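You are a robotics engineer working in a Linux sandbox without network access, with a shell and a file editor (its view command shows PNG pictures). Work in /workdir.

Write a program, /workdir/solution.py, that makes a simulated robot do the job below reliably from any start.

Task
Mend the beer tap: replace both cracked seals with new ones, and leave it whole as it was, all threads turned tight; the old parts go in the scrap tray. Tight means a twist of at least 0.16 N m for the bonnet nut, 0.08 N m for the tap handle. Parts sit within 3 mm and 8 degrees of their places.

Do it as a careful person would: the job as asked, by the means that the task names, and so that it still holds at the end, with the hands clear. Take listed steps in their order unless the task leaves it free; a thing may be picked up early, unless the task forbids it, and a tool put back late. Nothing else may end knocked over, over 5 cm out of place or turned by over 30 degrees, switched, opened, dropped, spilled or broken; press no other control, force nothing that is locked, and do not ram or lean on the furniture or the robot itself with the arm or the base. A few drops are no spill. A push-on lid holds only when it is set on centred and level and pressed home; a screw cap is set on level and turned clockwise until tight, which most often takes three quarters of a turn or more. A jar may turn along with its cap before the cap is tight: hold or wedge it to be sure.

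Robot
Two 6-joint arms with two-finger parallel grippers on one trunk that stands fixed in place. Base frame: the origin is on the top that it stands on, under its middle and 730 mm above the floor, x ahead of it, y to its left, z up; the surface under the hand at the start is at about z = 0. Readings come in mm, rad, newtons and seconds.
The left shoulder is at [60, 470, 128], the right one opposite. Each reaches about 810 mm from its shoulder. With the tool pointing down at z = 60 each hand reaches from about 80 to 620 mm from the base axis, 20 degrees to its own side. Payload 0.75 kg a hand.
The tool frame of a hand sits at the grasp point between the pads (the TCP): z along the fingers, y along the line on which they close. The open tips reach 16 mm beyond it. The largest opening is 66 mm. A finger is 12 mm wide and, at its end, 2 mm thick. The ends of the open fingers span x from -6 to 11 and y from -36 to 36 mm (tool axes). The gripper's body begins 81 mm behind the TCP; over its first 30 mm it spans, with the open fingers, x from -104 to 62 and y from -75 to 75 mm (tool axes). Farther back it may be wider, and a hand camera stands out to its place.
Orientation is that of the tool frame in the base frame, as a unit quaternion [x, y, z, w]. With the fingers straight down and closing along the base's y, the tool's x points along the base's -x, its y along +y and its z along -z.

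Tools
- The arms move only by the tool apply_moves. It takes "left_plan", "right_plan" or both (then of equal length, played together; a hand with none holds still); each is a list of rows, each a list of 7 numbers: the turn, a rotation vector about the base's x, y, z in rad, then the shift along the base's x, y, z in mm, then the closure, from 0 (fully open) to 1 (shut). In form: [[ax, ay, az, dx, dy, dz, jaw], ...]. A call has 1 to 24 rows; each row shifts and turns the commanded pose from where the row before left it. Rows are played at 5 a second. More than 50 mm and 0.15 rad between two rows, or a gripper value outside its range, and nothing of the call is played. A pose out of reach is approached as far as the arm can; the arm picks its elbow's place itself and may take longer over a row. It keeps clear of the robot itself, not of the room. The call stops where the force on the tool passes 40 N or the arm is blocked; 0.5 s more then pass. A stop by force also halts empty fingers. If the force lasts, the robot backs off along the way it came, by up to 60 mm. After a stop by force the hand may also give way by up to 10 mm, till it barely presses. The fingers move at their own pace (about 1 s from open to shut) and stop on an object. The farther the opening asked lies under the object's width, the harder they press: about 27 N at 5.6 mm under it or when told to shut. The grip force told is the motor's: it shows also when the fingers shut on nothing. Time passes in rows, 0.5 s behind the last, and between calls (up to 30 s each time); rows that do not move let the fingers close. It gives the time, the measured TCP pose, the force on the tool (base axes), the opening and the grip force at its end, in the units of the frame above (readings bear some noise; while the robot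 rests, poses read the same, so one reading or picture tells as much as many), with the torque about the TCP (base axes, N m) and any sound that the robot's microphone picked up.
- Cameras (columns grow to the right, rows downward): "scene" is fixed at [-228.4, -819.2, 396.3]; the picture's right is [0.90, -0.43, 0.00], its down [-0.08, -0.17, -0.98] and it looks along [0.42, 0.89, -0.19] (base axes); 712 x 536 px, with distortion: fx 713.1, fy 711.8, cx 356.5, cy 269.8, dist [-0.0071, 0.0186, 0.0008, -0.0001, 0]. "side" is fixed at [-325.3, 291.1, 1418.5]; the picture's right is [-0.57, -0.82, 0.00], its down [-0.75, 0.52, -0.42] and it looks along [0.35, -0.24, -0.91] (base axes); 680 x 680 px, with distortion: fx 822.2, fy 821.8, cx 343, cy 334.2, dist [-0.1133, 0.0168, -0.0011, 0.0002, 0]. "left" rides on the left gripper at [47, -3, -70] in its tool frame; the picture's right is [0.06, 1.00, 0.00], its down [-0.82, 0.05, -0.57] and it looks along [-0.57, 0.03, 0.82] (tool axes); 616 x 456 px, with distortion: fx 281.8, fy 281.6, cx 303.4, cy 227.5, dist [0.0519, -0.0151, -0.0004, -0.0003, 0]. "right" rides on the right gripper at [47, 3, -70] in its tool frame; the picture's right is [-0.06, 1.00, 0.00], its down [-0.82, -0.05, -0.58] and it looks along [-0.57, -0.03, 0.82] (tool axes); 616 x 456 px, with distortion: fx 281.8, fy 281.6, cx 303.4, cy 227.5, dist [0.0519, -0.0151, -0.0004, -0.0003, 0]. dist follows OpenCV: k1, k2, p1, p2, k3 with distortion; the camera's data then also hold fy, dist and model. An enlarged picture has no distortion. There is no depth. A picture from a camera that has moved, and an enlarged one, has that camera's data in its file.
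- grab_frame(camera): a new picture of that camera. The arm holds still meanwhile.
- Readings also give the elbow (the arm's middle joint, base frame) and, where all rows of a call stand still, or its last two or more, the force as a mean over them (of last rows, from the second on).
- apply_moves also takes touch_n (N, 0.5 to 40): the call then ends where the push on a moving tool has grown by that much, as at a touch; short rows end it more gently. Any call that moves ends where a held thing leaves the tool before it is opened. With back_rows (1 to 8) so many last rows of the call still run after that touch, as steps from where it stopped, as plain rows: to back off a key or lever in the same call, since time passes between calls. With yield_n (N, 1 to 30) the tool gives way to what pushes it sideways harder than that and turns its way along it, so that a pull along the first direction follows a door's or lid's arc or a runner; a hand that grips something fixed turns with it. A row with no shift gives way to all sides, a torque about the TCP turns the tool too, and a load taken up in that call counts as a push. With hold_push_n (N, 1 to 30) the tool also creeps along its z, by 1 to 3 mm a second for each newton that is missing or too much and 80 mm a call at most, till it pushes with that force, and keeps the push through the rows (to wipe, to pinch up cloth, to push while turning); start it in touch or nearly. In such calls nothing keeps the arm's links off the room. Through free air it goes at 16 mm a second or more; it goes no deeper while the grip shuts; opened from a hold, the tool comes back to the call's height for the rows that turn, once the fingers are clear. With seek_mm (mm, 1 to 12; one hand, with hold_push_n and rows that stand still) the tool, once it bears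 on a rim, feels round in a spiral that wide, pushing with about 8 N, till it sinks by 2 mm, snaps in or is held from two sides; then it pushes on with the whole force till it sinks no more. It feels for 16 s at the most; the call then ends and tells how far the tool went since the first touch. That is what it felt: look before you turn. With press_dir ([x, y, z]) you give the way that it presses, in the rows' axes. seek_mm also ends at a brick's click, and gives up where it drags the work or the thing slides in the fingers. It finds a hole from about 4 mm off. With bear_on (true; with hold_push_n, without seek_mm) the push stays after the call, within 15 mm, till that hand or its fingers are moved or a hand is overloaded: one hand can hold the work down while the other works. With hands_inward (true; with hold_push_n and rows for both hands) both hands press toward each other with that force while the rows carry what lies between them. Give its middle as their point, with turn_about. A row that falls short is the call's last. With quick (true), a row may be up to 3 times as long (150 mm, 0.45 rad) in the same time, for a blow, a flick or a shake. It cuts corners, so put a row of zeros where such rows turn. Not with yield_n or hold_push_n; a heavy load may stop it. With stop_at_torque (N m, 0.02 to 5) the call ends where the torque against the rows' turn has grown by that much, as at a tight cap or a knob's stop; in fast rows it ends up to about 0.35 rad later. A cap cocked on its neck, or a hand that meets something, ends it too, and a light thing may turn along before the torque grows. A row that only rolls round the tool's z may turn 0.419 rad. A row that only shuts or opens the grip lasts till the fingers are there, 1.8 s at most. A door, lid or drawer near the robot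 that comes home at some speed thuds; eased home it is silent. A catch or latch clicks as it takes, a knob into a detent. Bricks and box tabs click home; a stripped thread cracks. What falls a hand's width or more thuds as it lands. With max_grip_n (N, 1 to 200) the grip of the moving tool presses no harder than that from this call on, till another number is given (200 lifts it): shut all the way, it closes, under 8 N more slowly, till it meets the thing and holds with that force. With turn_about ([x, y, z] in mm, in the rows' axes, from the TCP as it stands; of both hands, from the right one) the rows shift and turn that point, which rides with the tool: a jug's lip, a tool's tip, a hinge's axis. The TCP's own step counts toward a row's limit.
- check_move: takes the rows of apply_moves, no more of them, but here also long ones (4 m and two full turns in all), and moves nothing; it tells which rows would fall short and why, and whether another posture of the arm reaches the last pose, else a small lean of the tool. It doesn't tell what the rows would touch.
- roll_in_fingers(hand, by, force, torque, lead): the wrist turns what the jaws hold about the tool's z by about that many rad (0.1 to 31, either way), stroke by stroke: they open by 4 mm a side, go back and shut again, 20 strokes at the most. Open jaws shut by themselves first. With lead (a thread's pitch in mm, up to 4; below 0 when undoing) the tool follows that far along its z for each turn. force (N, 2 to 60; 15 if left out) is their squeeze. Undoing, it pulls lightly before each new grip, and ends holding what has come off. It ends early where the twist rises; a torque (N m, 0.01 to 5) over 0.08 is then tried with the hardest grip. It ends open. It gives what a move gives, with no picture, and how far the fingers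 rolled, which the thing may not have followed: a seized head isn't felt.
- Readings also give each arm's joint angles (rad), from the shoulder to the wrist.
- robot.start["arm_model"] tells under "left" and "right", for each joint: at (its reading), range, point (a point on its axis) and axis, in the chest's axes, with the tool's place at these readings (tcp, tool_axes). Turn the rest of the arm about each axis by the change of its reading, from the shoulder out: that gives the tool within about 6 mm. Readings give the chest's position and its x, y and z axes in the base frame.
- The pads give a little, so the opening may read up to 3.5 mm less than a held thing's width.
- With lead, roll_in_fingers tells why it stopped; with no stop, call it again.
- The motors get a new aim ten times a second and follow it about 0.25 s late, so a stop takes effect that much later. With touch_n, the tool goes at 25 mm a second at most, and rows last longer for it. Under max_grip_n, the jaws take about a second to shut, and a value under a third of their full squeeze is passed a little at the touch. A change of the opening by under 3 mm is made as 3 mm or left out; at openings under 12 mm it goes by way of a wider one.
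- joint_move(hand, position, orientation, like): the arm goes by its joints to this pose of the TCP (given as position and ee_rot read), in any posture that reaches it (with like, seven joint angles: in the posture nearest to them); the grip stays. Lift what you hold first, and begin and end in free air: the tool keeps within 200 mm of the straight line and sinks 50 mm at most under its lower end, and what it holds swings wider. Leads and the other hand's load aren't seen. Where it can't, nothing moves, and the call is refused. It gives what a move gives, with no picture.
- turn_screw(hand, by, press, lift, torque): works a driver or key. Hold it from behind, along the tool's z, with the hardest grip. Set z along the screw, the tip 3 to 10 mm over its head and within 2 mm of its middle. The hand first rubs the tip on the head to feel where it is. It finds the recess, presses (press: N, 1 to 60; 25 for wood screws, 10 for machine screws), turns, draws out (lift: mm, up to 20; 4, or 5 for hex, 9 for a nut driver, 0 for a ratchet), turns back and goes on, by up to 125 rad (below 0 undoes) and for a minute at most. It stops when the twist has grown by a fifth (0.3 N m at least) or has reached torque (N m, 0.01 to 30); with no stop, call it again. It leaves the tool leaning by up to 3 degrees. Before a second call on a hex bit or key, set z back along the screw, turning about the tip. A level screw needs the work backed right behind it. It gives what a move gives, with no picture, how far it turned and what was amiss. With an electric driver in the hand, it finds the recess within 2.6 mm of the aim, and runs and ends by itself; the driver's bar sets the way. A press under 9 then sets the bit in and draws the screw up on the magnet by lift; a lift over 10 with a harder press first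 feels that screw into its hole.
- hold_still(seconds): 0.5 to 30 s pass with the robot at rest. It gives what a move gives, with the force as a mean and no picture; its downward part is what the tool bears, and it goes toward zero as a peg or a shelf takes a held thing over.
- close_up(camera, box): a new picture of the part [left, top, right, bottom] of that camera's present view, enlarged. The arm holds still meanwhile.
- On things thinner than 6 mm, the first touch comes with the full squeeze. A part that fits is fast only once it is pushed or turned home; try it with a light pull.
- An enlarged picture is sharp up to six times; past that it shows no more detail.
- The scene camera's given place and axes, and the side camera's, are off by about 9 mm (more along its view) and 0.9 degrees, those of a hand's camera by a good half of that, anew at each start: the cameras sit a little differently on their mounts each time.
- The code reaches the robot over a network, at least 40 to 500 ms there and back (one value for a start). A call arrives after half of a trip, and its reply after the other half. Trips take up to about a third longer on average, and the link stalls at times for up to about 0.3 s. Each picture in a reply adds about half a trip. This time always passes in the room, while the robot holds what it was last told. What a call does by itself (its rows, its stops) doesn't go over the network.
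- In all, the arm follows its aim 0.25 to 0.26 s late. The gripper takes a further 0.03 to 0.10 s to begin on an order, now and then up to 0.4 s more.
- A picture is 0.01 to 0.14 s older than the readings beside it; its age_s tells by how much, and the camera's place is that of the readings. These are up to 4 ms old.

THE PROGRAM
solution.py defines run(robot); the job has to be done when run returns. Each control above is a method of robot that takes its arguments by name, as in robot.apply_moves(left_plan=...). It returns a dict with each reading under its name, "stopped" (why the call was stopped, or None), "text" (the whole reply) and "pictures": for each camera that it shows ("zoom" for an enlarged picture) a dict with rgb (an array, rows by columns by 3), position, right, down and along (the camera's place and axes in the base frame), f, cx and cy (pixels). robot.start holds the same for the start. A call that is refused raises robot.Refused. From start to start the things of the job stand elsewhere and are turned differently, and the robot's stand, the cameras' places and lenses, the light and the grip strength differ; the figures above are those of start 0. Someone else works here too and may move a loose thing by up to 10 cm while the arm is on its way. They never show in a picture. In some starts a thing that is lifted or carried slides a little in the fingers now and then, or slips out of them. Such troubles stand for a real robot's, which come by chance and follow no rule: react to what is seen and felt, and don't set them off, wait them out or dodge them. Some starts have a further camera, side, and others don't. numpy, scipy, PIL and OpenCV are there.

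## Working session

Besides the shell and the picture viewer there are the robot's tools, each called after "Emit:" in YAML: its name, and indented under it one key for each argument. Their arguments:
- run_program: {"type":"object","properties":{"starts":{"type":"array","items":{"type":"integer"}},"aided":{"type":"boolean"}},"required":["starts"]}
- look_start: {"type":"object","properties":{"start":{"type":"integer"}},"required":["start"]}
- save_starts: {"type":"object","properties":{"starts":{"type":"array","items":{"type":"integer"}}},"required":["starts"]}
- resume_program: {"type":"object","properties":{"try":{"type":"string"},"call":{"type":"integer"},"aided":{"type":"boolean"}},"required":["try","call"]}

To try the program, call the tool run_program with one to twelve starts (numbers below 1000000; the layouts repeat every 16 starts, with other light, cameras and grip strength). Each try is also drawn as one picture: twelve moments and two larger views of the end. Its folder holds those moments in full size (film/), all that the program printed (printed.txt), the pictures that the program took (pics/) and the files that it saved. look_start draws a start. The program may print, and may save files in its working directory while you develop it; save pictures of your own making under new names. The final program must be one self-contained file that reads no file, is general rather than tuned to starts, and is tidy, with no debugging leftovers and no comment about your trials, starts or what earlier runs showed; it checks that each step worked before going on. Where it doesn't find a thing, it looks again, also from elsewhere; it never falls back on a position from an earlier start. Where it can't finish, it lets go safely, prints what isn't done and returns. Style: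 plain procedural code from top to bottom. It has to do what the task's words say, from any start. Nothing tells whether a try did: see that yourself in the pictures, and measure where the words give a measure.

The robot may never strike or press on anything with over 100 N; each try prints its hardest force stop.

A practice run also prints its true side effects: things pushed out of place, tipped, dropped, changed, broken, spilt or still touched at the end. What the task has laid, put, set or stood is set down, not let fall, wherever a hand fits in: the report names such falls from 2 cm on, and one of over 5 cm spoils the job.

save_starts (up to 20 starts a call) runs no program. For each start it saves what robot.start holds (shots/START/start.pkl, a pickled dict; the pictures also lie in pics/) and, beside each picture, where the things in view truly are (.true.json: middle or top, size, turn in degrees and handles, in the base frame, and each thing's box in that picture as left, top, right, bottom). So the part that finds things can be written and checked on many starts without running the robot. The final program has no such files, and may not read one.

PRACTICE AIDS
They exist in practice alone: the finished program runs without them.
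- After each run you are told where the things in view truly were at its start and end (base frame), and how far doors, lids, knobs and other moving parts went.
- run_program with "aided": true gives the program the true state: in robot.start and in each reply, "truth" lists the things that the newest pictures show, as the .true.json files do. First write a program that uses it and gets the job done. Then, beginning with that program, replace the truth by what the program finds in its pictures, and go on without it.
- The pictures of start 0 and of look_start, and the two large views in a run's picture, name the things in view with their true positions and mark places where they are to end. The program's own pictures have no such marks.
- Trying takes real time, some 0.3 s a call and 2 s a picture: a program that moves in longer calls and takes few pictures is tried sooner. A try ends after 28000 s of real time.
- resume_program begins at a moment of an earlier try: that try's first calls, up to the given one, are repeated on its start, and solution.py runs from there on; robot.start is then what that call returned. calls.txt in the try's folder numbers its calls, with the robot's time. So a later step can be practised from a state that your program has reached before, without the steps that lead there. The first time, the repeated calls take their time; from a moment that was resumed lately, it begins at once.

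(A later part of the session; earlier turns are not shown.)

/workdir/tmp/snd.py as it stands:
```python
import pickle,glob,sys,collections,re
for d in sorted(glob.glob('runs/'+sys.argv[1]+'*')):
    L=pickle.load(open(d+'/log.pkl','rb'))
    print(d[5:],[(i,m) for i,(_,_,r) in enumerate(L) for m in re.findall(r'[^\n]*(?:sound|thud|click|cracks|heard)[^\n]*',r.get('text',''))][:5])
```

```bash
cd /workdir && cat nt.sh; ./nt.sh 087_start147 225 560 'down\|pull\|regrip\|travel' | cut -c1-190 | head -190
```

```text
#!/bin/bash
# nt.sh RUN a b
awk -v a=${2:-0} -v b=${3:-9999} '$1+0>=a && $1+0<=b && $1 ~ /^[0-9]+$/' runs/$1/notes.txt | grep -v "${4:-travel}" | tr -s ' ' | cut -c1-230
232 loose upper cracked seal 0.97 [192.1 -253.9 5.4] 1 9
235 tray [0.0 0.0 0.0]
235 TRUTH [(w seal,317,185,5,43,0),( lever,175,-1,110,-90,1),(w seal,81,6,5,-64,0),(et nut,195,-122,20,-131,0),(handle,117,169,35,-23,0),(d seal,184,-262,9,-96,0)]
235 == 4 lay a new seal ready
235 right costs [inf, inf] [np.False_, True]
235 ready? right inf
235 TAKE left lower new seal
236 grip 4.07 [0.0 0.0 -0.0 -0.0]
240 loose lower new seal 0.86 [315.2 193.9 -2.5] 4 78873345444433000000000000
240 grip 4.07 [-0.0 0.0 0.0 -0.0]
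243 loose lower new seal 0.83 [315.3 193.8 -0.6] 3 8
246 settled 0 [1.0 0.7 -0.2] lag [1.3 -0.9 1.9] [-0.6 -0.2 0.1] elbow 1.69 [0.0 -0.2 0.1]
248 part lower new seal 0.65 [0.8 -0.0 -0.0] [-0.2 0.1 0.0]
251 settled 2 [0.5 -0.1 -0.5] lag [1.0 -0.6 2.2] [-0.6 -0.1 0.2] elbow 1.70 [0.1 0.0 0.3]
256 pinch 21.40 20.30 3.77 -0.84
256 gap 20.30
259 in hand 0.84 5 [1.3 0.1 19.0] [0.1 1.0 -0.0]
259 HOLD OVER left lower new seal [311.3 69.9 22.7] 2.15 [0.0 -0.0 0.0 0.0]
262 in hand 0.76 35 [1.3 0.1 19.1] [0.2 1.1 -0.0]
263 settled 0 [0.1 0.1 -2.1] lag [1.0 -0.6 1.1] [-0.5 -0.1 0.1] elbow 1.23 [0.1 0.1 -0.3]
271 loose lower new seal 0.82 [309.5 70.3 -0.6] 3 8
271 ready? right 9.62
271 TRUTH [(w seal,309,61,5,42,0),( lever,175,-1,110,-90,1),(w seal,81,6,5,-64,0),(et nut,195,-122,20,-131,0),(handle,117,169,35,-23,0)]
271 == 5 draw the lever out
271 TAKE left lever
272 grip 2.46 [0.0 -0.0 0.0 88.3]
275 tap left 0.77 304 [0.2 0.1 -0.2] [-0.4 -0.3 0.0]
277 part lever 0.85 [0.0 -0.4 -1.7] [0.9 -0.2 0.0]
280 settled 0 [0.7 -0.6 0.7] lag [1.4 -0.9 1.5] [-0.6 -0.1 0.2] elbow 0.97 [-0.2 -0.0 0.2]
282 tap left 0.78 278 [0.2 0.2 -0.3] [-0.1 -0.1 -0.1]
284 part lever 0.81 [-0.1 0.1 -0.2] [-0.3 0.0 -0.0]
285 settled 0 [0.2 -0.1 -1.2] lag [1.5 -1.0 0.8] [-0.7 -0.1 0.3] elbow 0.99 [-0.1 0.1 0.3]
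287 gap 7.00
290 in hand 0.94 1 [1.6 0.1 40.7] [0.1 0.2 -0.0]
291 TRUTH [(w seal,309,61,5,42,0),( lever,175,-1,168,-90,1),(w seal,81,6,5,-64,0),(et nut,195,-122,20,-131,0),(handle,117,169,35,-23,0),(d seal,175,-1,93,-95,0)]
291 == 6 scrap the lower cracked seal
294 tray [0.0 0.0 0.0]
294 ready? right 3.99
294 TAKE right lower cracked seal
295 grip 4.29 [0.0 -0.0 0.0 -1.7]
298 tap right 0.86 313 [-0.1 -0.1 2.2] [0.1 0.0 0.0]
300 askew lower cracked seal [73.0 45.3 39.1 0.0 35.9 59.2 32.3 35.9 0.0] [0.4 -0.8 0.1] 0.08
303 settled 0 [-1.0 -0.4 -2.9] lag [-0.8 -1.1 -2.8] [0.4 -0.2 -0.2] elbow 1.05 [-0.0 -0.1 -0.1]
305 tap right 0.83 273 [0.2 -0.3 -0.2] [0.1 -0.0 -0.3]
307 part lower cracked seal 0.68 [0.1 0.3 -0.4] [0.1 0.1 0.0]
308 settled 0 [-0.1 -0.5 -0.8] lag [-0.9 -1.4 -3.2] [0.4 -0.3 -0.1] elbow 1.08 [0.1 -0.2 0.1]
313 pinch 21.40 23.90 13.83 -0.35
313 gap 23.90
316 in hand 0.86 1 [3.6 0.1 19.3] [-0.0 0.3 0.0]
316 HOLD OVER right lower cracked seal [180.4 -284.8 27.0] 3.22 [0.0 -0.0 0.0 60.0]
319 in hand 0.86 1 [3.5 0.2 19.4] [-0.0 0.7 0.0]
320 settled 0 [0.0 -0.6 1.9] lag [-0.8 -1.6 -2.2] [0.3 -0.3 -0.1] elbow 2.36 [-0.3 0.1 0.0]
328 loose lower cracked seal 0.75 [179.9 -286.9 9.0] 28 66455344475754003300404000
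331 tray [0.0 0.0 0.0]
331 TRUTH [(w seal,309,61,5,42,0),( lever,228,352,171,-177,1),(w seal,81,6,5,-64,0),(et nut,195,-122,20,-131,0),(handle,117,169,35,-23,0),(d seal,171,-297,9,-38,0),(d seal,184,-262,9,-96,0)]
331 == 7 fit the lower new seal
331 ready? right 9.64
331 TAKE right lower new seal
332 grip 9.94 [8.0 -0.0 0.0 -90.0]
335 loose lower new seal 0.95 [311.7 69.2 0.4] 2 9
338 settled 0 [-0.4 1.1 -2.4] lag [-1.1 -1.1 -3.7] [0.4 -0.4 -0.2] elbow 0.76 [0.2 -0.3 -0.2]
340 part lower new seal 0.76 [0.4 0.4 -0.0] [0.5 0.1 -0.0]
342 settled 1 [-0.4 -0.4 -0.8] lag [-1.1 -0.3 -4.1] [0.5 -0.4 -0.2] elbow 0.79 [-0.2 0.1 -0.0]
347 pinch 21.40 21.80 2.57 -0.31
347 gap 21.80
350 in hand 0.92 5 [2.3 0.1 19.5] [-0.1 -7.7 0.0]
353 ERR lower new seal [0.5 -1.3 -2.1] tool [-0.9 -1.3 2.1]
353 settled 1 [0.5 -0.9 4.9] lag [-1.2 -1.7 8.2] [1.7 -0.4 -0.2] elbow 0.93 [1.0 0.1 -0.1]
355 in hand 0.89 5 [2.4 0.1 19.4] [-0.1 -7.1 0.0]
357 tap right 0.92 225 [-0.3 0.8 2.8] [0.5 0.2 0.6]
363 ERR lower new seal [0.3 -0.4 0.5] tool [-0.3 -0.4 -0.5]
363 settled 5 [-0.4 0.4 0.3] lag [-1.8 -1.1 -3.8] [0.6 -0.2 0.1] elbow 1.03 [-0.4 0.1 -0.3]
371 tap right 0.89 288 [0.3 0.1 0.4] [-0.0 0.2 -0.0]
373 askew lower new seal [57.5 34.2 31.1 25.0 27.2 38.9 28.9 35.2 29.9] [0.1 0.0 0.1] 0.01
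373 CENTRE 88.30 [1.0 -0.0 0.0]
377 settled 1 [0.5 0.6 3.6] lag [-1.8 -1.4 3.5] [1.2 -0.4 0.1] elbow 1.04 [0.7 -0.1 0.1]
379 tap right 0.82 223 [0.5 -1.1 -2.1] [-1.2 -0.4 -0.5]
381 settled 1 [0.1 0.3 -0.5] lag [-1.4 -1.6 3.9] [1.4 -0.4 0.1] elbow 1.08 [0.1 -0.0 0.1]
386 tap right 0.82 253 [0.2 0.4 -0.3] [0.0 0.1 0.2]
388 askew lower new seal [62.4 0.0 30.6 30.8 0.0 23.9 25.7 40.0 38.5] [-0.5 0.1 0.1] 0.29
388 TRUTH [(w seal,175,0,93,129,0),( lever,228,352,171,-177,1),(w seal,81,6,5,-64,0),(et nut,195,-122,20,-131,0),(handle,117,169,35,-23,0)]
388 == 8 put the lever back
391 ERR lever [-0.2 1.3 -1.1] tool [-1.3 0.2 1.1]
391 settled 0 [0.2 0.9 2.2] lag [1.6 -0.5 2.0] [-0.9 -0.1 0.3] elbow 0.85 [-0.6 0.0 -0.2]
393 in hand 0.93 1 [1.3 0.1 40.9] [0.0 0.2 -0.0]
395 tap left 0.87 265 [0.3 -0.3 -0.1] [0.0 0.2 0.0]
397 askew lower new seal [41.7 27.2 0.0 0.0 0.0 0.0 0.0 31.7 27.6] [-0.1 -0.1 -0.1] 0.18
404 ERR lever [0.3 0.5 -1.5] tool [-0.5 -0.2 1.5]
404 settled 6 [-0.1 -0.5 0.5] lag [1.3 -0.4 9.8] [-1.9 -0.4 0.2] elbow 0.91 [0.0 -0.2 -0.2]
424 tap left 0.91 365 [-0.1 -0.4 0.6] [-0.0 -0.1 -0.0]
426 part lever 0.85 [-0.1 0.3 -1.4] [-0.3 0.1 0.0]
426 TRUTH [(w seal,175,0,93,129,0),( lever,175,0,110,-84,0),(w seal,81,6,5,-64,0),(et nut,195,-122,20,-131,0),(handle,117,169,35,-23,0)]
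426 == 9 fit the upper new seal
426 ready? left inf
426 HOOK left False
427 TROUBLE the left hand can't get at the upper new seal
429 FIND upper new seal
433 tap left 0.83 288 [-0.7 3.0 0.2] [0.6 1.2 0.1]
435 loose upper new seal 0.79 [84.8 20.4 0.0] 4 77744567665555000000000000
435 ready? left inf
435 HOOK left False
436 grip 7.44 [-0.0 0.0 0.0 -180.0]
441 loose upper new seal 0.87 [83.4 19.7 -0.3] 2 8
445 settled 1 [0.4 0.6 -1.2] lag [1.9 -2.1 1.0] [-0.9 0.1 0.4] elbow 1.51 [0.7 0.4 0.1]
447 part upper new seal 0.75 [0.5 -0.2 -0.2] [0.3 -0.2 -0.0]
450 settled 2 [0.1 -0.1 -0.7] lag [2.3 -1.9 -0.4] [-0.5 0.1 1.7] elbow 1.50 [0.1 -0.0 0.9]
463 loose upper new seal 0.83 [82.1 45.3 -0.5] 1 8
463 ready? left 13.69
463 TAKE left upper new seal
464 grip 13.39 [-15.5 4.1 0.0 75.0]
468 tap left 0.81 129 [1.9 0.2 2.1] [-0.2 -0.5 0.1]
471 loose upper new seal 0.79 [84.5 44.8 -0.7] 7 77443764555555000000000000
475 settled 1 [-0.6 -0.3 -0.1] lag [1.3 -2.8 -1.7] [-0.5 0.1 1.1] elbow 1.73 [0.1 0.2 -0.4]
477 part upper new seal 0.61 [-0.1 0.2 0.1] [0.1 -0.2 0.0]
480 settled 2 [0.5 -0.3 -0.8] lag [1.4 -3.7 -1.8] [-0.4 0.1 0.8] elbow 1.74 [-0.1 0.1 0.0]
485 pinch 21.40 21.60 2.20 -0.71
485 gap 21.60
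488 in hand 0.92 5 [2.9 0.1 18.9] [0.3 -15.4 0.0]
490 ERR upper new seal [0.5 2.5 -0.7] tool [-2.6 -0.5 0.0]
490 settled 0 [-0.6 0.6 -1.4] lag [1.1 -3.4 -2.5] [-0.6 0.1 0.8] elbow 1.20 [-0.4 -0.1 0.0]
492 in hand 0.72 35 [3.3 -0.0 18.3] [0.4 -15.8 0.0]
494 tap left 0.86 267 [-0.7 -2.5 0.5] [-0.1 0.2 0.0]
501 ERR upper new seal [0.2 0.5 0.6] tool [-0.3 -0.2 -0.8]
501 settled 6 [-0.2 -0.5 -0.8] lag [0.6 -2.3 3.5] [-1.2 -0.2 0.8] elbow 1.27 [-0.1 0.0 0.0]
523 tap left 0.86 292 [0.2 0.1 0.2] [-0.0 -0.2 -0.1]
525 part upper new seal 0.58 [0.1 0.1 0.4] [-1.5 0.9 0.0]
525 TRUTH [(w seal,175,0,93,129,0),( lever,175,0,109,-84,0),(w seal,175,0,113,-31,0),(et nut,195,-122,20,-131,0),(handle,117,169,35,-23,0)]
525 == 10 screw the bonnet nut tight
525 ready? right 3.81
525 TAKE right bonnet nut
526 grip 4.11 [-0.0 0.0 0.0 0.0]
530 loose bonnet nut 0.91 [201.1 -112.4 2.3] 1 9
534 settled 1 [0.2 -1.5 -1.3] lag [-0.8 -3.0 -0.8] [0.7 -0.2 0.1] elbow 1.76 [-0.4 0.2 -0.1]
536 part bonnet nut 0.91 [-0.6 1.5 -0.2] [-0.8 0.7 -0.0]
537 settled 0 [-0.4 0.0 -0.5] lag [-1.0 -3.0 -1.1] [0.5 -0.2 -0.0] elbow 1.75 [-0.3 0.0 -0.2]
539 gap 36.20
542 in hand 1.00 1 [0.3 0.1 27.4] [0.4 0.3 -0.0]
545 ERR bonnet nut [0.1 -0.7 -1.9] tool [-0.5 0.4 2.0]
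545 settled 0 [-0.1 -2.4 3.9] lag [-1.1 -4.4 1.8] [1.0 -0.4 -0.1] elbow 0.81 [1.0 -0.6 -0.1]
547 in hand 0.93 1 [0.3 0.1 27.5] [0.4 0.4 -0.0]
549 tap right 0.62 156 [-0.1 0.6 -2.1] [0.2 -0.2 0.3]
549 tap right 0.68 171 [-2.3 -1.7 -0.9] [1.4 -1.2 0.8]
555 ERR bonnet nut [-1.6 -1.8 -3.0] tool [-2.4 -0.4 3.1]
555 settled 5 [0.6 -0.2 -0.6] lag [-0.2 -3.2 -3.5] [0.9 -0.4 -0.1] elbow 0.92 [0.0 0.1 0.0]
```

View /workdir/runs/087_start147/film.png

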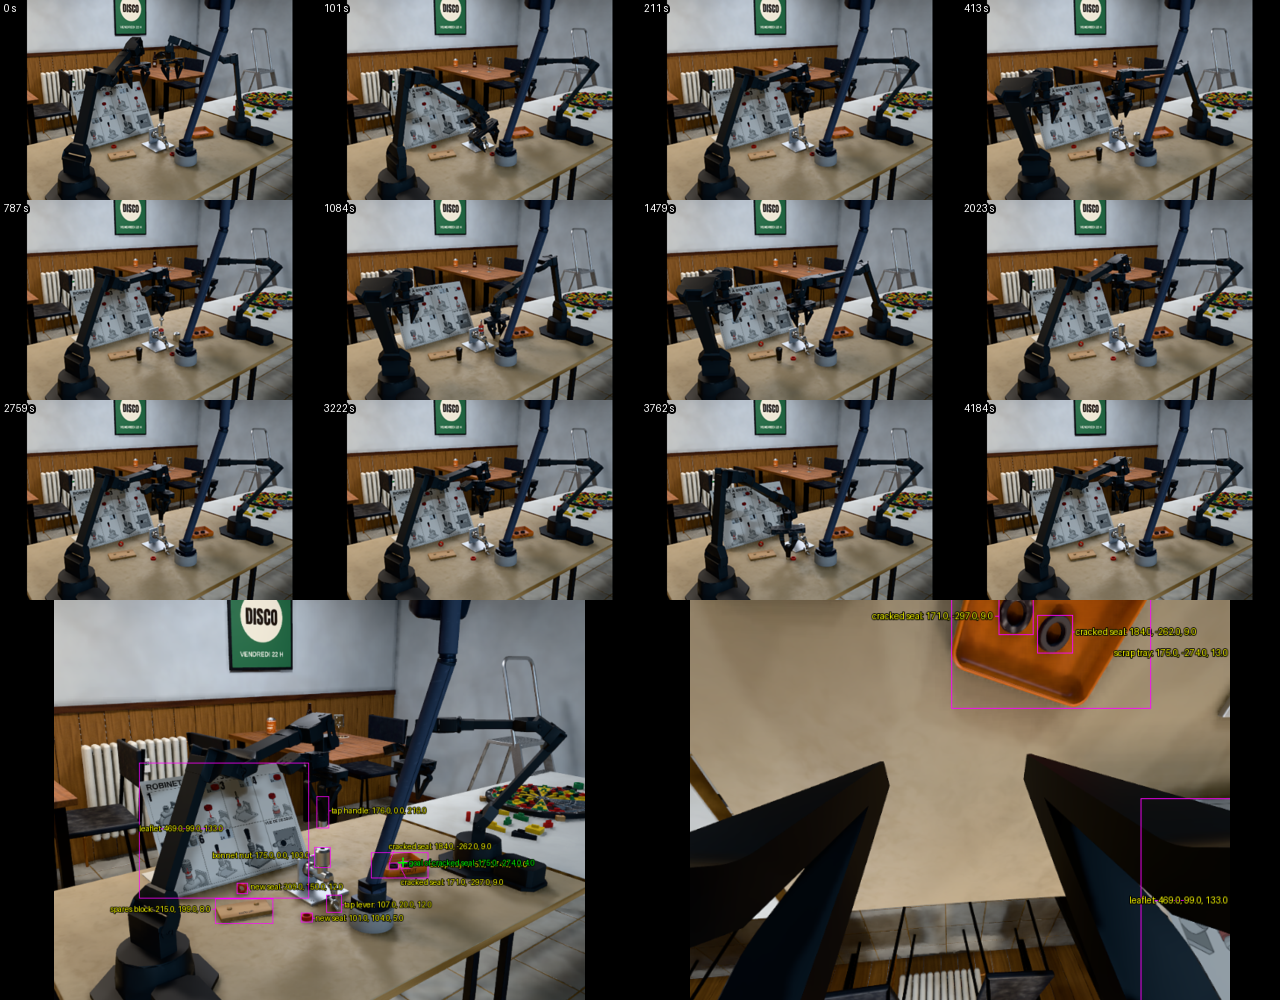

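```bash
cd /workdir && ./nt.sh 087_start147 540 800 'travel' | cut -c1-170 | head -120; python tmp/snd.py 087_start147 | head
```

```text
542 in hand 1.00 1 [0.3 0.1 27.4] [0.4 0.3 -0.0]
545 ERR bonnet nut [0.1 -0.7 -1.9] tool [-0.5 0.4 2.0]
545 settled 0 [-0.1 -2.4 3.9] lag [-1.1 -4.4 1.8] [1.0 -0.4 -0.1] elbow 0.81 [1.0 -0.6 -0.1]
547 in hand 0.93 1 [0.3 0.1 27.5] [0.4 0.4 -0.0]
549 tap right 0.62 156 [-0.1 0.6 -2.1] [0.2 -0.2 0.3]
549 tap right 0.68 171 [-2.3 -1.7 -0.9] [1.4 -1.2 0.8]
555 ERR bonnet nut [-1.6 -1.8 -3.0] tool [-2.4 -0.4 3.1]
555 settled 5 [0.6 -0.2 -0.6] lag [-0.2 -3.2 -3.5] [0.9 -0.4 -0.1] elbow 0.92 [0.0 0.1 0.0]
555 down 34 [-0.6 0.2 34.6] 0.00
556 down 31 [-0.5 0.5 31.8] -0.70
557 down 28 [-0.5 0.3 28.6] -1.10
558 down 25 [-1.1 -0.8 24.9] 0.60
559 down 22 [-0.6 0.1 23.0] 2.90
560 down 19 [-0.2 0.6 21.2] 3.00
561 down 19 [-0.3 0.5 19.7] 0.40
562 down 16 [-0.2 1.1 19.7] 6.20
563 down 16 [0.1 1.5 19.7] -0.80
564 down 13 [0.2 1.9 19.6] 5.40
567 in hand 0.94 7 [-3.7 -0.1 26.1] [0.6 -12.9 0.0]
570 ERR bonnet nut [-3.0 -1.3 0.4] tool [-2.6 -1.9 -0.9]
570 settled 1 [-0.0 -1.8 3.5] lag [-0.1 -4.8 9.3] [2.0 -0.6 -0.2] elbow 1.07 [0.9 -0.3 -0.0]
572 in hand 0.80 1 [-3.8 0.0 26.2] [0.5 -12.9 0.0]
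574 tap right 0.92 221 [2.8 1.2 0.8] [-0.9 -0.0 -0.5]
580 ERR bonnet nut [-0.1 0.4 2.9] tool [0.9 -0.3 -2.8]
580 settled 5 [-0.1 0.5 -1.5] lag [-0.1 -3.4 -0.1] [0.9 -0.3 -0.1] elbow 1.24 [-0.2 -0.2 -0.2]
580 down 34 [0.1 -0.5 35.5] 0.00
581 down 31 [-0.2 -0.5 32.7] 4.30
582 down 31 [-1.5 -0.7 31.2] -0.60
583 down 28 [-1.3 -0.1 30.8] 3.60
584 down 28 [-0.9 0.1 27.3] -4.00
585 down 25 [-0.8 0.3 26.9] -0.40
586 down 22 [-0.7 -0.1 24.3] 0.70
587 down 19 [-0.5 0.7 21.7] 1.80
588 down 16 [0.0 1.2 19.8] 1.60
589 down 13 [-0.3 0.9 14.6] 1.40
590 down 10 [0.3 1.9 13.8] 5.70
591 down 10 [0.2 1.9 13.8] 1.90
592 down 7 [0.2 2.3 13.6] 8.30
593 down 7 [0.3 3.1 13.3] 2.30
594 down 4 [0.5 3.4 13.2] 8.60
597 in hand 0.98 7 [-6.4 -0.0 26.3] [0.5 -21.5 0.0]
600 ERR bonnet nut [-1.6 -0.1 2.5] tool [0.0 -1.3 -2.7]
600 settled 1 [0.6 -1.0 5.4] lag [-0.1 -4.6 11.8] [1.9 -0.5 -0.2] elbow 1.28 [0.8 -0.1 -0.2]
602 in hand 0.93 1 [-7.0 -0.0 26.4] [0.5 -22.3 0.0]
604 tap right 0.81 164 [1.5 0.2 -1.8] [-0.4 -0.4 -0.8]
609 ERR bonnet nut [-0.9 0.2 1.0] tool [0.1 -0.9 -1.1]
609 settled 4 [0.2 -0.2 -0.6] lag [-0.2 -3.5 2.5] [0.9 -0.2 -0.1] elbow 1.41 [-0.2 -0.1 0.3]
609 down 34 [-0.2 0.2 34.6] 0.00
610 down 31 [-0.5 -0.1 31.7] -0.50
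611 down 28 [-0.6 0.6 28.2] -0.20
612 down 25 [-0.5 0.9 25.8] -0.40
613 down 22 [-0.5 0.7 21.8] -0.80
614 down 19 [-0.7 0.4 19.1] -0.10
615 down 16 [-0.5 0.1 16.1] -0.40
616 down 13 [-0.4 0.1 12.9] -0.20
617 down 10 [-0.5 0.2 10.1] 0.30
618 down 7 [-0.8 -0.2 7.0] 0.30
619 down 4 [-0.6 0.5 4.2] -0.30
620 down 2.50 [-0.7 0.1 2.7] -0.70
621 down 1.00 [-1.6 0.8 0.8] 1.10
622 down -0.50 [-1.6 0.8 0.8] 5.00
623 down -2.00 [-1.6 0.8 0.8] 6.10
624 STOP right stopped in row 3 (right hand): the torque grew by the amount asked; the commanded pose is now the measured one
630 twists [10.0 15.0 23.0 7.0 8.0 8.0]
631 pull 8 0.20 -14.60 39.20
632 pull 10 1.10 -15.60 39.20
635 regrip 1.16 1.16 [-5.6 -1.6]
638 STOP right stopped in row 4 (right hand): the torque grew by the amount asked; the commanded pose is now the measured one
644 twists [18.0 16.0 15.0 18.0 18.0 5.0]
646 regrip -0.64 -0.64 [-5.5 -2.1]
649 STOP right stopped in row 4 (right hand): the torque grew by the amount asked; the commanded pose is now the measured one
655 twists [0.0 -5.0 17.0 19.0 11.0 15.0]
657 regrip -1.04 -1.04 [-5.4 -2.7]
660 STOP right stopped in row 4 (right hand): the torque grew by the amount asked; the commanded pose is now the measured one
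666 twists [5.0 6.0 4.0 4.0 27.0 0.0]
669 regrip -2.24 -7.04 [-6.9 0.6]
672 STOP right stopped in row 7 (right hand): the torque grew by the amount asked; the commanded pose is now the measured one
678 twists [15.0 19.0 12.0 14.0 15.0 13.0]
681 regrip -4.84 -7.44 [-4.2 1.1]
684 STOP right stopped in row 4 (right hand): the torque grew by the amount asked; the commanded pose is now the measured one
690 twists [-1.0 14.0 14.0 9.0 10.0 16.0]
692 regrip -1.44 -1.44 [-3.3 -1.9]
695 STOP right stopped in row 4 (right hand): the torque grew by the amount asked; the commanded pose is now the measured one
701 twists [16.0 17.0 9.0 15.0 17.0 18.0]
703 regrip -1.54 -1.54 [-5.6 -2.0]
706 STOP right stopped in row 4 (right hand): the torque grew by the amount asked; the commanded pose is now the measured one
712 twists [16.0 14.0 9.0 14.0 17.0 13.0]
715 regrip -3.14 -5.34 [-4.1 -0.2]
718 STOP right stopped in row 4 (right hand): the torque grew by the amount asked; the commanded pose is now the measured one
724 twists [15.0 11.0 15.0 18.0 19.0 13.0]
727 regrip -2.94 -6.54 [-2.7 1.1]
730 STOP right stopped in row 5 (right hand): the torque grew by the amount asked; the commanded pose is now the measured one
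736 twists [-1.0 18.0 12.0 16.0 20.0 26.0]
739 regrip -6.14 -8.04 [1.2 1.8]
741 TROUBLE the bonnet nut doesn't get tight
743 FIND bonnet nut
749 tap left 0.77 382 [-2.2 -0.3 -2.5] [0.2 -0.5 -0.0]
751 part bonnet nut 0.96 [-0.4 0.1 2.0] [0.1 -0.3 0.0]
751 TAKE right bonnet nut
752 grip 2.17 [0.1 -0.3 0.0 -1.7]
756 tap right 0.80 385 [-3.1 0.7 3.0] [0.7 1.3 0.9]
758 part bonnet nut 0.99 [0.4 -0.1 -1.2] [-0.1 0.0 -0.0]
763 settled 2 [-0.2 0.1 -1.7] lag [0.3 -0.0 -13.9] [1.5 -0.6 0.1] elbow 1.04 [0.1 -0.1 -0.2]
765 tap right 0.72 306 [0.3 -0.6 -1.1] [-0.2 0.1 -0.4]
767 part bonnet nut 0.98 [-0.1 -0.2 -0.6] [-0.1 0.2 -0.0]
768 settled 0 [-0.3 0.0 0.5] lag [0.2 0.0 -13.6] [1.5 -0.6 0.1] elbow 1.07 [0.2 0.0 0.1]
770 gap 36.00
773 regrip 18.52 9.42 [-2.2 -3.1]
777 pull 8 0.30 -20.40 36.00
781 regrip 4.52 -0.28 [-1.5 -1.0]
784 STOP right stopped in row 11 (right hand): the torque grew by the amount asked; the commanded pose is now the measured one
790 twists [26.0 42.0 47.0 63.0 56.0 46.0]
794 tap right 0.86 374 [0.5 0.0 1.6] [-0.5 -0.0 0.1]
796 part bonnet nut 0.98 [-0.1 -0.0 0.2] [-0.1 0.0 0.0]
796 TRUTH [(w seal,101,104,5,48,180),( lever,107,20,12,-110,90),(w seal,309,150,12,42,90),(et nut,175,0,103,103,0),(handle,117,169,35,-23,0)]
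796 == 11 screw the tap handle tight
796 ready? left 6.34
796 TAKE left tap handle
797 grip 6.04 [-0.0 -0.0 0.0 -0.0]
087_start147 []
```

```bash
cd /workdir && cat lg.py; cat fs.py; cat devlog.py
```

```text
import sys,pickle,numpy as np,re
d=sys.argv[1]; a,b=int(sys.argv[2]),int(sys.argv[3]); pat=sys.argv[4:] 
L=pickle.load(open(f'runs/{d}/log.pkl','rb')); base=int(open(f'runs/{d}/notes.txt').read().split()[0])
if ' == 0 ' in open(f'runs/{d}/notes.txt').readline(): base=0
for i,(n,k,r) in enumerate(L):
    c=base+i
    if not a<=c<=b: continue
    h='left' if 'left_plan' in k or k.get('camera')=='left' or k.get('hand')=='left' else 'right'
    s=f'{c} {n[:5]} {h[0]}'
    if n=='apply_moves':
        P=np.array(k[h+'_plan']); s+=' %d d%s j%.2f'%(len(P),P[:,3:6].sum(0).round(1),P[-1,6])+''.join(f' {x}={v}' for x,v in k.items() if 'plan' not in x)
    if h+'_position' in r: s+=f" p{r[h+'_position']} F{r[h+'_wrist_force']} M{r[h+'_moment'][2]} g{r[h+'_finger_gap']}/{r[h+'_finger_force']} q{r[h+'_joint angles'][6]:.2f} {r['stopped'] or ''} {r.get('sound') or ''}"
    if pat: s+=' '+str([(t['name'],t.get('centre'),t.get('yaw'),t.get('tilt')) for t in r.get('truth') or [] if any(p in t['name'] for p in pat)])
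    print(s.replace(', ',','))
"""fs.py run:a:b ... -> contact sheet of overlays"""
import sys,glob,cv2
from refit import sheet
ims=[]
for s in sys.argv[1:]:
    d,a,b=s.split(':')
    for f in sorted(glob.glob(f'runs/{d}/fit_*.jpg')):
        if int(a)<=int(f.split('_')[-2])<=int(b):
            im=cv2.imread(f); cv2.putText(im,d[4:],(5,25),0,.8,(0,255,255),2); ims.append(im)
sheet(ims); print(len(ims))
import numpy as np, cv2, pickle
LINES=[]; IMS=[]; ROBOT=[None]; ON=[False]
def fmt(x):
    if isinstance(x,np.ndarray): return '['+' '.join(('%.1f'%v) for v in x.ravel())+']'
    if isinstance(x,float): return '%.2f'%x
    return str(x)
def ncalls(): return ROBOT[0].base+len(ROBOT[0].log)-1 if ROBOT[0] else 0
def note(*a): LINES.append('%d '%ncalls()+' '.join(map(fmt,a)))
def keep(v,label,thing=None,T=None,extra=None):
    if not ON[0]: return
    pickle.dump(dict(rgb=cv2.imencode('.png',v.rgb)[1],hidden=cv2.imencode('.png',v.hidden)[1],f=v.f,centre=v.centre,pose=v.pose,label=label,name=thing.name,prior=thing.pose,T=T,extra=extra,call=getattr(v,'call',None)),open('view_%04d_%d.pkl'%(ncalls(),len(IMS)),'wb'))
    im=v.rgb.copy(); im[v.hidden>0]=im[v.hidden>0]//2+np.array([0,0,40],np.uint8)
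    for uv,found in getattr(v,'debug',[])[-1:]:
        for p,f in zip(uv,found): cv2.circle(im,tuple((p*16).astype(int)),24,(0,255,0) if f else (255,0,255),-1,cv2.LINE_AA,4)
    cv2.putText(im,'%d %s'%(ncalls(),label),(5,445),0,.9,(255,255,0),2)
    cv2.imwrite('fit_%04d_%d.jpg'%(ncalls(),len(IMS)),im[...,::-1]); IMS.append(label)
def flush(): open('notes.txt','w').write('\n'.join(LINES)+'\n')
def audit(job,hand):
    if not ON[0] or not hand.held: return
    tr=ROBOT[0].log[-1][2].get('truth'); part=hand.held
    if not tr or abs(part.pose[:2,3]-job.tap.pose[:2,3]).max()>10: return
    key={'lever':'tap lever'}.get(part.name,part.name.replace('upper ','').replace('lower ',''))
    import tap
    mid=tap.middle_of(part); C=[np.array(t['centre']) for t in tr if t['name']==key and 'centre' in t]
    if not C: return
    c=min(C,key=lambda c:np.linalg.norm(c-mid)); t0=np.round(job.tap.pose[:3,3]/25)*25
    e=(mid-job.tap.pose[:3,3])-(c-t0)
    note('   ERR',part.name,e,'tool',tap.true_pose(hand)[:3,:3].T@e)
```

```bash
cd /workdir && python lg.py 087_start147 540 640 lever "new seal" nut | cut -c1-330 | awk 'NR%2==1 || /close/' | sed 's/(.new seal.,/(S/g; s/(.tap lever.,/(L/g; s/(.bonnet nut.,/(N/g; s/\.0,/,/g; s/\.0\]/]/g' | head -70; python fs.py 087_start147:545:610
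```

```text
540 apply r 7 d[ 0.3  0.3 57. ] j1.00 p[191.1,-114.8,71.4] F[0.2,1.4,-8.9] M0.06 g36.2/32.6 q1.26   [(S[175,0,93],129,0),(L[175,0,109],-84,0),(S[175,0,113],-31,0),(N[193,-127,63],-132,2)]
542 close r [(S[175,0,93],129,0),(L[175,0,109],-84,0),(S[175,0,113],-31,0),(N[193,-127,64],-132,2)]
544 apply r 14 d[ -8.5  44.6 -16.4] j1.00 p[169.6,13.4,192.8] F[2.4,10.5,6.7] M-0.03 g36.2/32.5 q-2.82   [(S[175,0,93],129,0),(L[175,0,109],-84,0),(S[175,0,113],-31,0),(N[175,1,185],109,1)]
546 hold_ r p[169.7,15,190.1] F[2.9,13.3,4.5] M0.01 g36.2/32.6 q-2.82   [(S[175,0,93],129,0),(L[175,0,109],-84,0),(S[175,0,113],-31,0),(N[175,3,183],109,1)]
547 close r [(S[175,0,93],129,0),(L[175,0,109],-84,0),(S[175,0,113],-31,0),(N[175,2,183],109,1)]
548 hold_ r p[169.6,14.9,189.9] F[1.1,5,1.6] M0.04 g36.2/33.0 q-2.82   [(S[175,0,93],129,0),(L[175,0,109],-84,0),(S[175,0,113],-31,0),(N[175,2,182],109,1)]
549 close r [(S[175,0,93],129,0),(L[175,0,109],-84,0),(S[175,0,113],-31,0),(N[175,2,182],109,1)]
550 apply r 9 d[  2.3   0.3 -40. ] j1.00 p[171.1,13.7,156.7] F[1.9,6.3,4.4] M-0.01 g36.2/32.9 q-2.81   [(S[175,0,93],129,0),(L[175,0,109],-84,0),(S[175,0,113],-31,0),(N[176,1,149],108,1)]
552 apply r 9 d[ 0.3  0.3 -0.6] j1.00 p[172,13.7,152.9] F[1.2,5.4,5.2] M0.01 g36.2/33.3 q-2.81   [(S[175,0,93],129,0),(L[175,0,109],-84,0),(S[175,0,113],-31,0),(N[177,1,146],108,1)]
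554 apply r 9 d[ 0.2 -0.1 -0.9] j1.00 p[172.4,13.8,152.9] F[1.1,7,3.9] M-0.03 g36.2/33.3 q-2.80   [(S[175,0,93],129,0),(L[175,0,109],-84,0),(S[175,0,113],-31,0),(N[177,1,145],107,1)]
556 apply r 2 d[ 0.3 -0.1 -3.4] j1.00 p[171.4,14.9,150.3] F[0.8,4.5,4.9] M-0.03 g36.2/32.9 q-2.81   [(S[175,0,93],129,0),(L[175,0,109],-84,0),(S[175,0,113],-31,0),(N[176,2,143],108,1)]
558 apply r 2 d[ 0.   0.  -3.1] j1.00 p[170.8,13.7,143.4] F[0.6,5.8,6.2] M-0.04 g36.2/33.0 q-2.81   [(S[175,0,93],129,0),(L[175,0,109],-84,0),(S[175,-1,115],-32,13),(N[176,1,136],107,4)]
560 apply r 2 d[ 0.   0.  -3.1] j1.00 p[171.6,14.9,139.7] F[1.4,6.9,8.6] M-0.03 g36.0/32.8 q-2.81   [(S[175,0,93],129,0),(L[175,0,109],-84,0),(S[174,-1,116],-32,20),(N[176,3,133],106,12)]
562 apply r 2 d[ 0.   0.  -3.1] j1.00 p[171.6,15.3,138.2] F[1.5,9.3,11.8] M-0.03 g36.0/33.1 q-2.80   [(S[175,0,93],129,0),(L[175,0,109],-84,0),(S[175,-1,113],-33,0),(N[176,3,132],106,13)]
564 apply r 2 d[ 0.   0.  -3.1] j1.00 p[171.9,15.9,138.1] F[0.1,0.8,11] M0.0 g36.0/33.2 q-2.80   [(S[175,0,93],128,0),(L[175,0,109],-85,0),(S[175,-1,113],-34,0),(N[177,3,132],106,13)]
566 hold_ r p[171.6,16.3,203.7] F[0.4,1.7,1.8] M0.02 g36.0/32.8 q-2.82   [(S[175,0,93],128,0),(L[175,0,109],-86,0),(S[175,-1,113],-36,0),(N[177,4,197],107,13)]
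567 close r [(S[175,0,93],128,0),(L[175,0,109],-86,0),(S[175,-1,113],-36,0),(N[177,4,197],107,13)]
568 apply r 7 d[ -1.   -3.3 -16.4] j1.00 p[169.9,14.3,178.5] F[3.6,20,2.8] M-0.03 g36.0/33.4 q-2.76   [(S[175,0,93],128,0),(L[175,0,109],-86,0),(S[175,-1,113],-36,0),(N[177,3,170],105,3)]
570 apply r 11 d[ 0.  -0.7 10.3] j1.00 p[170.9,14.4,190.3] F[3.9,19,3.9] M-0.01 g36.0/32.7 q-2.76   [(S[175,0,93],128,0),(L[175,0,109],-86,0),(S[175,-1,113],-36,0),(N[178,3,181],105,2)]
572 close r [(S[175,0,93],128,0),(L[175,0,109],-86,0),(S[175,-1,113],-36,0),(N[178,3,181],105,2)]
574 close r [(S[175,0,93],128,0),(L[175,0,109],-86,0),(S[175,-1,113],-36,0),(N[177,2,181],105,2)]
576 apply r 9 d[-0.6  0.5 -1. ] j1.00 p[168.2,12,155.5] F[1.3,9.5,3.4] M-0.06 g36.0/33.1 q-2.74   [(S[175,0,93],128,0),(L[175,0,109],-86,0),(S[175,-1,113],-36,0),(N[176,1,146],105,1)]
578 apply r 9 d[ 0.2  0.  -2.6] j1.00 p[168.6,10.7,152.8] F[0.6,3.9,4.1] M-0.06 g36.0/33.4 q-2.74   [(S[175,0,93],128,0),(L[175,0,109],-86,0),(S[175,-1,113],-36,0),(N[176,-1,141],105,2)]
580 apply r 10 d[ 0.3  0.5 -0. ] j1.00 p[169,10.8,152.1] F[0.8,2.3,4.3] M-0.11 g36.0/32.6 q-2.75   [(S[175,0,93],128,0),(L[175,0,109],-86,0),(S[175,-1,113],-36,0),(N[176,-1,141],105,2)]
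582 apply r 16 d[0. 0. 0.] j1.00 p[167.4,10.7,147.8] F[-1.3,-5.2,3.7] M-0.01 g36.0/33.0 q-2.75   [(S[175,0,93],128,0),(L[175,0,109],-86,0),(S[173,-2,115],-36,17),(N[175,-1,137],105,0)]
584 apply r 16 d[0. 0. 0.] j1.00 p[167.9,11.5,143.9] F[0.3,-4.4,0.3] M0.06 g36.0/33.0 q-2.74   [(S[175,0,93],127,2),(L[174,-1,110],-88,3),(S[173,-3,116],-36,21),(N[175,0,134],105,10)]
586 apply r 2 d[ 0.   0.  -3.1] j1.00 p[168,11.2,140.9] F[0.2,2.2,5] M-0.07 g36.0/33.5 q-2.73   [(S[175,0,93],127,1),(L[175,0,110],-90,1),(S[174,-1,116],-36,11),(N[176,0,131],105,10)]
588 apply r 2 d[ 0.   0.  -3.1] j1.00 p[168.7,12.4,136.3] F[-0.1,3.4,5.9] M-0.04 g36.0/33.0 q-2.73   [(S[175,0,93],126,2),(L[176,1,110],-91,2),(S[176,0,113],-36,2),(N[176,1,126],104,9)]
590 apply r 2 d[ 0.   0.  -3.1] j1.00 p[168.9,13,130.3] F[2.2,7.2,10] M-0.05 g36.0/32.8 q-2.73   [(S[175,1,94],127,8),(L[177,2,111],-90,6),(S[177,2,115],-35,6),(N[177,1,120],104,9)]
592 apply r 2 d[ 0.   0.  -3.1] j1.00 p[168.8,13.3,130.1] F[0.7,5.7,12.6] M-0.1 g36.0/32.9 q-2.73   [(S[175,1,95],127,10),(L[177,3,112],-90,7),(S[177,3,115],-35,7),(N[177,2,120],105,9)]
594 apply r 2 d[ 0.   0.  -3.1] j1.00 p[169,14.2,129.6] F[-0.3,2.3,12.9] M-0.07 g36.0/33.2 q-2.72   [(S[175,2,95],126,10),(L[177,3,112],-90,7),(S[177,3,115],-35,7),(N[177,3,120],104,8)]
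596 hold_ r p[168.6,15.2,188.6] F[0.3,2.3,-6.3] M0.03 g36.0/33.4 q-2.76   [(S[175,0,93],126,0),(L[179,4,129],-86,10),(S[180,5,132],-32,10),(N[176,4,178],105,10)]
597 close r [(S[175,0,93],126,0),(L[179,4,129],-86,10),(S[180,5,132],-32,10),(N[176,4,178],105,10)]
598 apply r 6 d[ -1.7  -4.  -13.2] j1.00 p[167,13,180.8] F[2.1,15.4,2.1] M-0.06 g36.0/33.5 q-2.69   [(S[175,0,93],126,0),(L[180,4,129],-87,11),(S[181,5,132],-32,11),(N[176,2,169],104,2)]
600 apply r 11 d[-0.3 -0.7  7.6] j1.00 p[166.7,11.2,188.2] F[3.2,16.1,2.6] M-0.05 g36.0/33.4 q-2.70   [(S[101,104,5],48,180),(L[107,20,12],-110,90),(S[309,150,12],42,90),(N[176,1,177],105,2)]
602 close r [(S[101,104,5],48,180),(L[107,20,12],-110,90),(S[309,150,12],42,90),(N[176,1,177],105,2)]
604 close r [(S[101,104,5],48,180),(L[107,20,12],-110,90),(S[309,150,12],42,90),(N[176,0,177],105,2)]
606 apply r 9 d[ 0.3 -0.2 -6.1] j1.00 p[165.8,9.4,157.6] F[1.1,2.3,4.8] M-0.07 g36.0/32.7 q-2.67   [(S[101,104,5],48,180),(L[107,20,12],-110,90),(S[309,150,12],42,90),(N[176,-1,146],104,1)]
608 apply r 9 d[ 0.3  0.2 -0.2] j1.00 p[166.2,8.5,151.2] F[0.6,4.6,3.6] M-0.09 g36.0/32.5 q-2.67   [(S[101,104,5],48,180),(L[107,20,12],-110,90),(S[309,150,12],42,90),(N[176,-2,140],105,1)]
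610 apply r 2 d[ 0.1 -0.1 -3.4] j1.00 p[164.7,10.1,150.7] F[0,2.1,4.7] M-0.13 g36.0/33.2 q-2.66   [(S[101,104,5],48,180),(L[107,20,12],-110,90),(S[309,150,12],42,90),(N[175,-1,139],104,0)]
612 apply r 2 d[ 0.   0.  -3.1] j1.00 p[164.8,11.1,144.8] F[0.2,1.3,4.8] M-0.1 g36.0/33.1 q-2.66   [(S[101,104,5],48,180),(L[107,20,12],-110,90),(S[309,150,12],42,90),(N[175,0,133],105,0)]
614 apply r 2 d[ 0.   0.  -3.1] j1.00 p[164.6,10.6,138.1] F[-0.3,2.1,5.1] M-0.07 g36.0/33.2 q-2.66   [(S[101,104,5],48,180),(L[107,20,12],-110,90),(S[309,150,12],42,90),(N[175,0,127],105,0)]
616 apply r 2 d[ 0.   0.  -3.1] j1.00 p[164.9,10.3,131.9] F[0.6,2,5] M-0.07 g36.0/32.4 q-2.65   [(S[101,104,5],48,180),(L[107,20,12],-110,90),(S[309,150,12],42,90),(N[176,-1,121],104,0)]
618 apply r 2 d[ 0.   0.  -3.1] j1.00 p[164.5,10,126] F[0.5,2,5.5] M-0.11 g36.0/33.1 q-2.64   [(S[101,104,5],48,180),(L[107,20,12],-110,90),(S[309,150,12],42,90),(N[176,-1,114],104,1)]
620 apply r 2 d[ 0.   0.  -1.5] j1.00 p[164.6,10.3,121.7] F[1.7,1.9,4.5] M-0.09 g36.0/33.1 q-2.64   [(S[101,104,5],48,180),(L[107,20,12],-110,90),(S[309,150,12],42,90),(N[176,-1,110],104,1)]
622 apply r 2 d[ 0.   0.  -1.5] j1.00 p[163.6,11,119.8] F[-0.3,5.1,10.2] M-0.1 g36.0/32.3 q-2.63   [(S[101,104,5],48,180),(L[107,20,12],-110,90),(S[309,150,12],42,90),(N[175,0,108],105,0)]
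624 apply r 18 d[0. 0. 0.] j1.00 stop_at_torque=0.16 p[163.3,11,117] F[0.5,0.9,-0.2] M0.08 g37.4/33.4 q-2.26 stopped in row 3 (right hand): the torque grew by the amount asked; the commanded pose is now the measured one  [(S[101,104,5],48,180),(L[107,20,12],-110,90),(S[309,150
626 apply r 1 d[0. 0. 0.] j1.00 p[162.9,11.1,117] F[1.4,3.4,-2.9] M0.15 g37.6/32.8 q-2.18   [(S[101,104,5],48,180),(L[107,20,12],-110,90),(S[309,150,12],42,90),(N[175,0,108],80,0)]
628 apply r 1 d[0. 0. 0.] j1.00 p[162.5,11.1,116.6] F[-0.3,-0.1,-2.4] M0.07 g38.3/32.7 q-2.06   [(S[101,104,5],48,180),(L[107,20,12],-110,90),(S[309,150,12],42,90),(N[175,0,108],74,0)]
630 apply r 1 d[0. 0. 0.] j1.00 p[162.2,11.3,116.7] F[0.3,3.7,0.6] M0.08 g39.2/33.0 q-1.93   [(S[101,104,5],48,180),(L[107,20,12],-110,90),(S[309,150,12],42,90),(N[175,0,108],66,0)]
632 apply r 3 d[0. 0. 2.] j1.00 p[161.8,10.9,117.8] F[1.3,-0.5,-15.6] M0.32 g39.2/32.9 q-1.93   [(S[101,104,5],48,180),(L[107,20,12],-110,90),(S[309,150,12],42,90),(N[175,0,108],66,0)]
634 apply r 2 d[0. 0. 0.] j0.28 max_grip_n=200 p[162.6,11,117.5] F[-0.5,3.1,0] M-0.01 g48.2/0.0 q-1.89   [(S[101,104,5],48,180),(L[107,20,12],-110,90),(S[309,150,12],42,90),(N[175,0,108],66,0)]
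636 apply r 2 d[0. 0. 0.] j1.00 max_grip_n=30 p[163.6,10.9,116.8] F[0.6,8.6,3.4] M-0.02 g37.6/32.6 q-2.81   [(S[101,104,5],48,180),(L[107,20,12],-110,90),(S[309,150,12],42,90),(N[175,0,108],66,0)]
638 apply r 19 d[0. 0. 0.] j1.00 stop_at_torque=0.16 p[163.7,11.6,117.8] F[-0.1,2.6,1.4] M-0.17 g38.3/32.6 q-2.12 stopped in row 4 (right hand): the torque grew by the amount asked; the commanded pose is now the measured one  [(S[101,104,5],48,180),(L[107,20,12],-110,90),(S[309,15
640 apply r 1 d[0. 0. 0.] j1.00 p[163.6,11.7,118] F[0.6,-1.1,0] M0.16 g38.5/33.4 q-2.05   [(S[101,104,5],48,180),(L[107,20,12],-110,90),(S[309,150,12],42,90),(N[175,0,107],18,0)]
9
```

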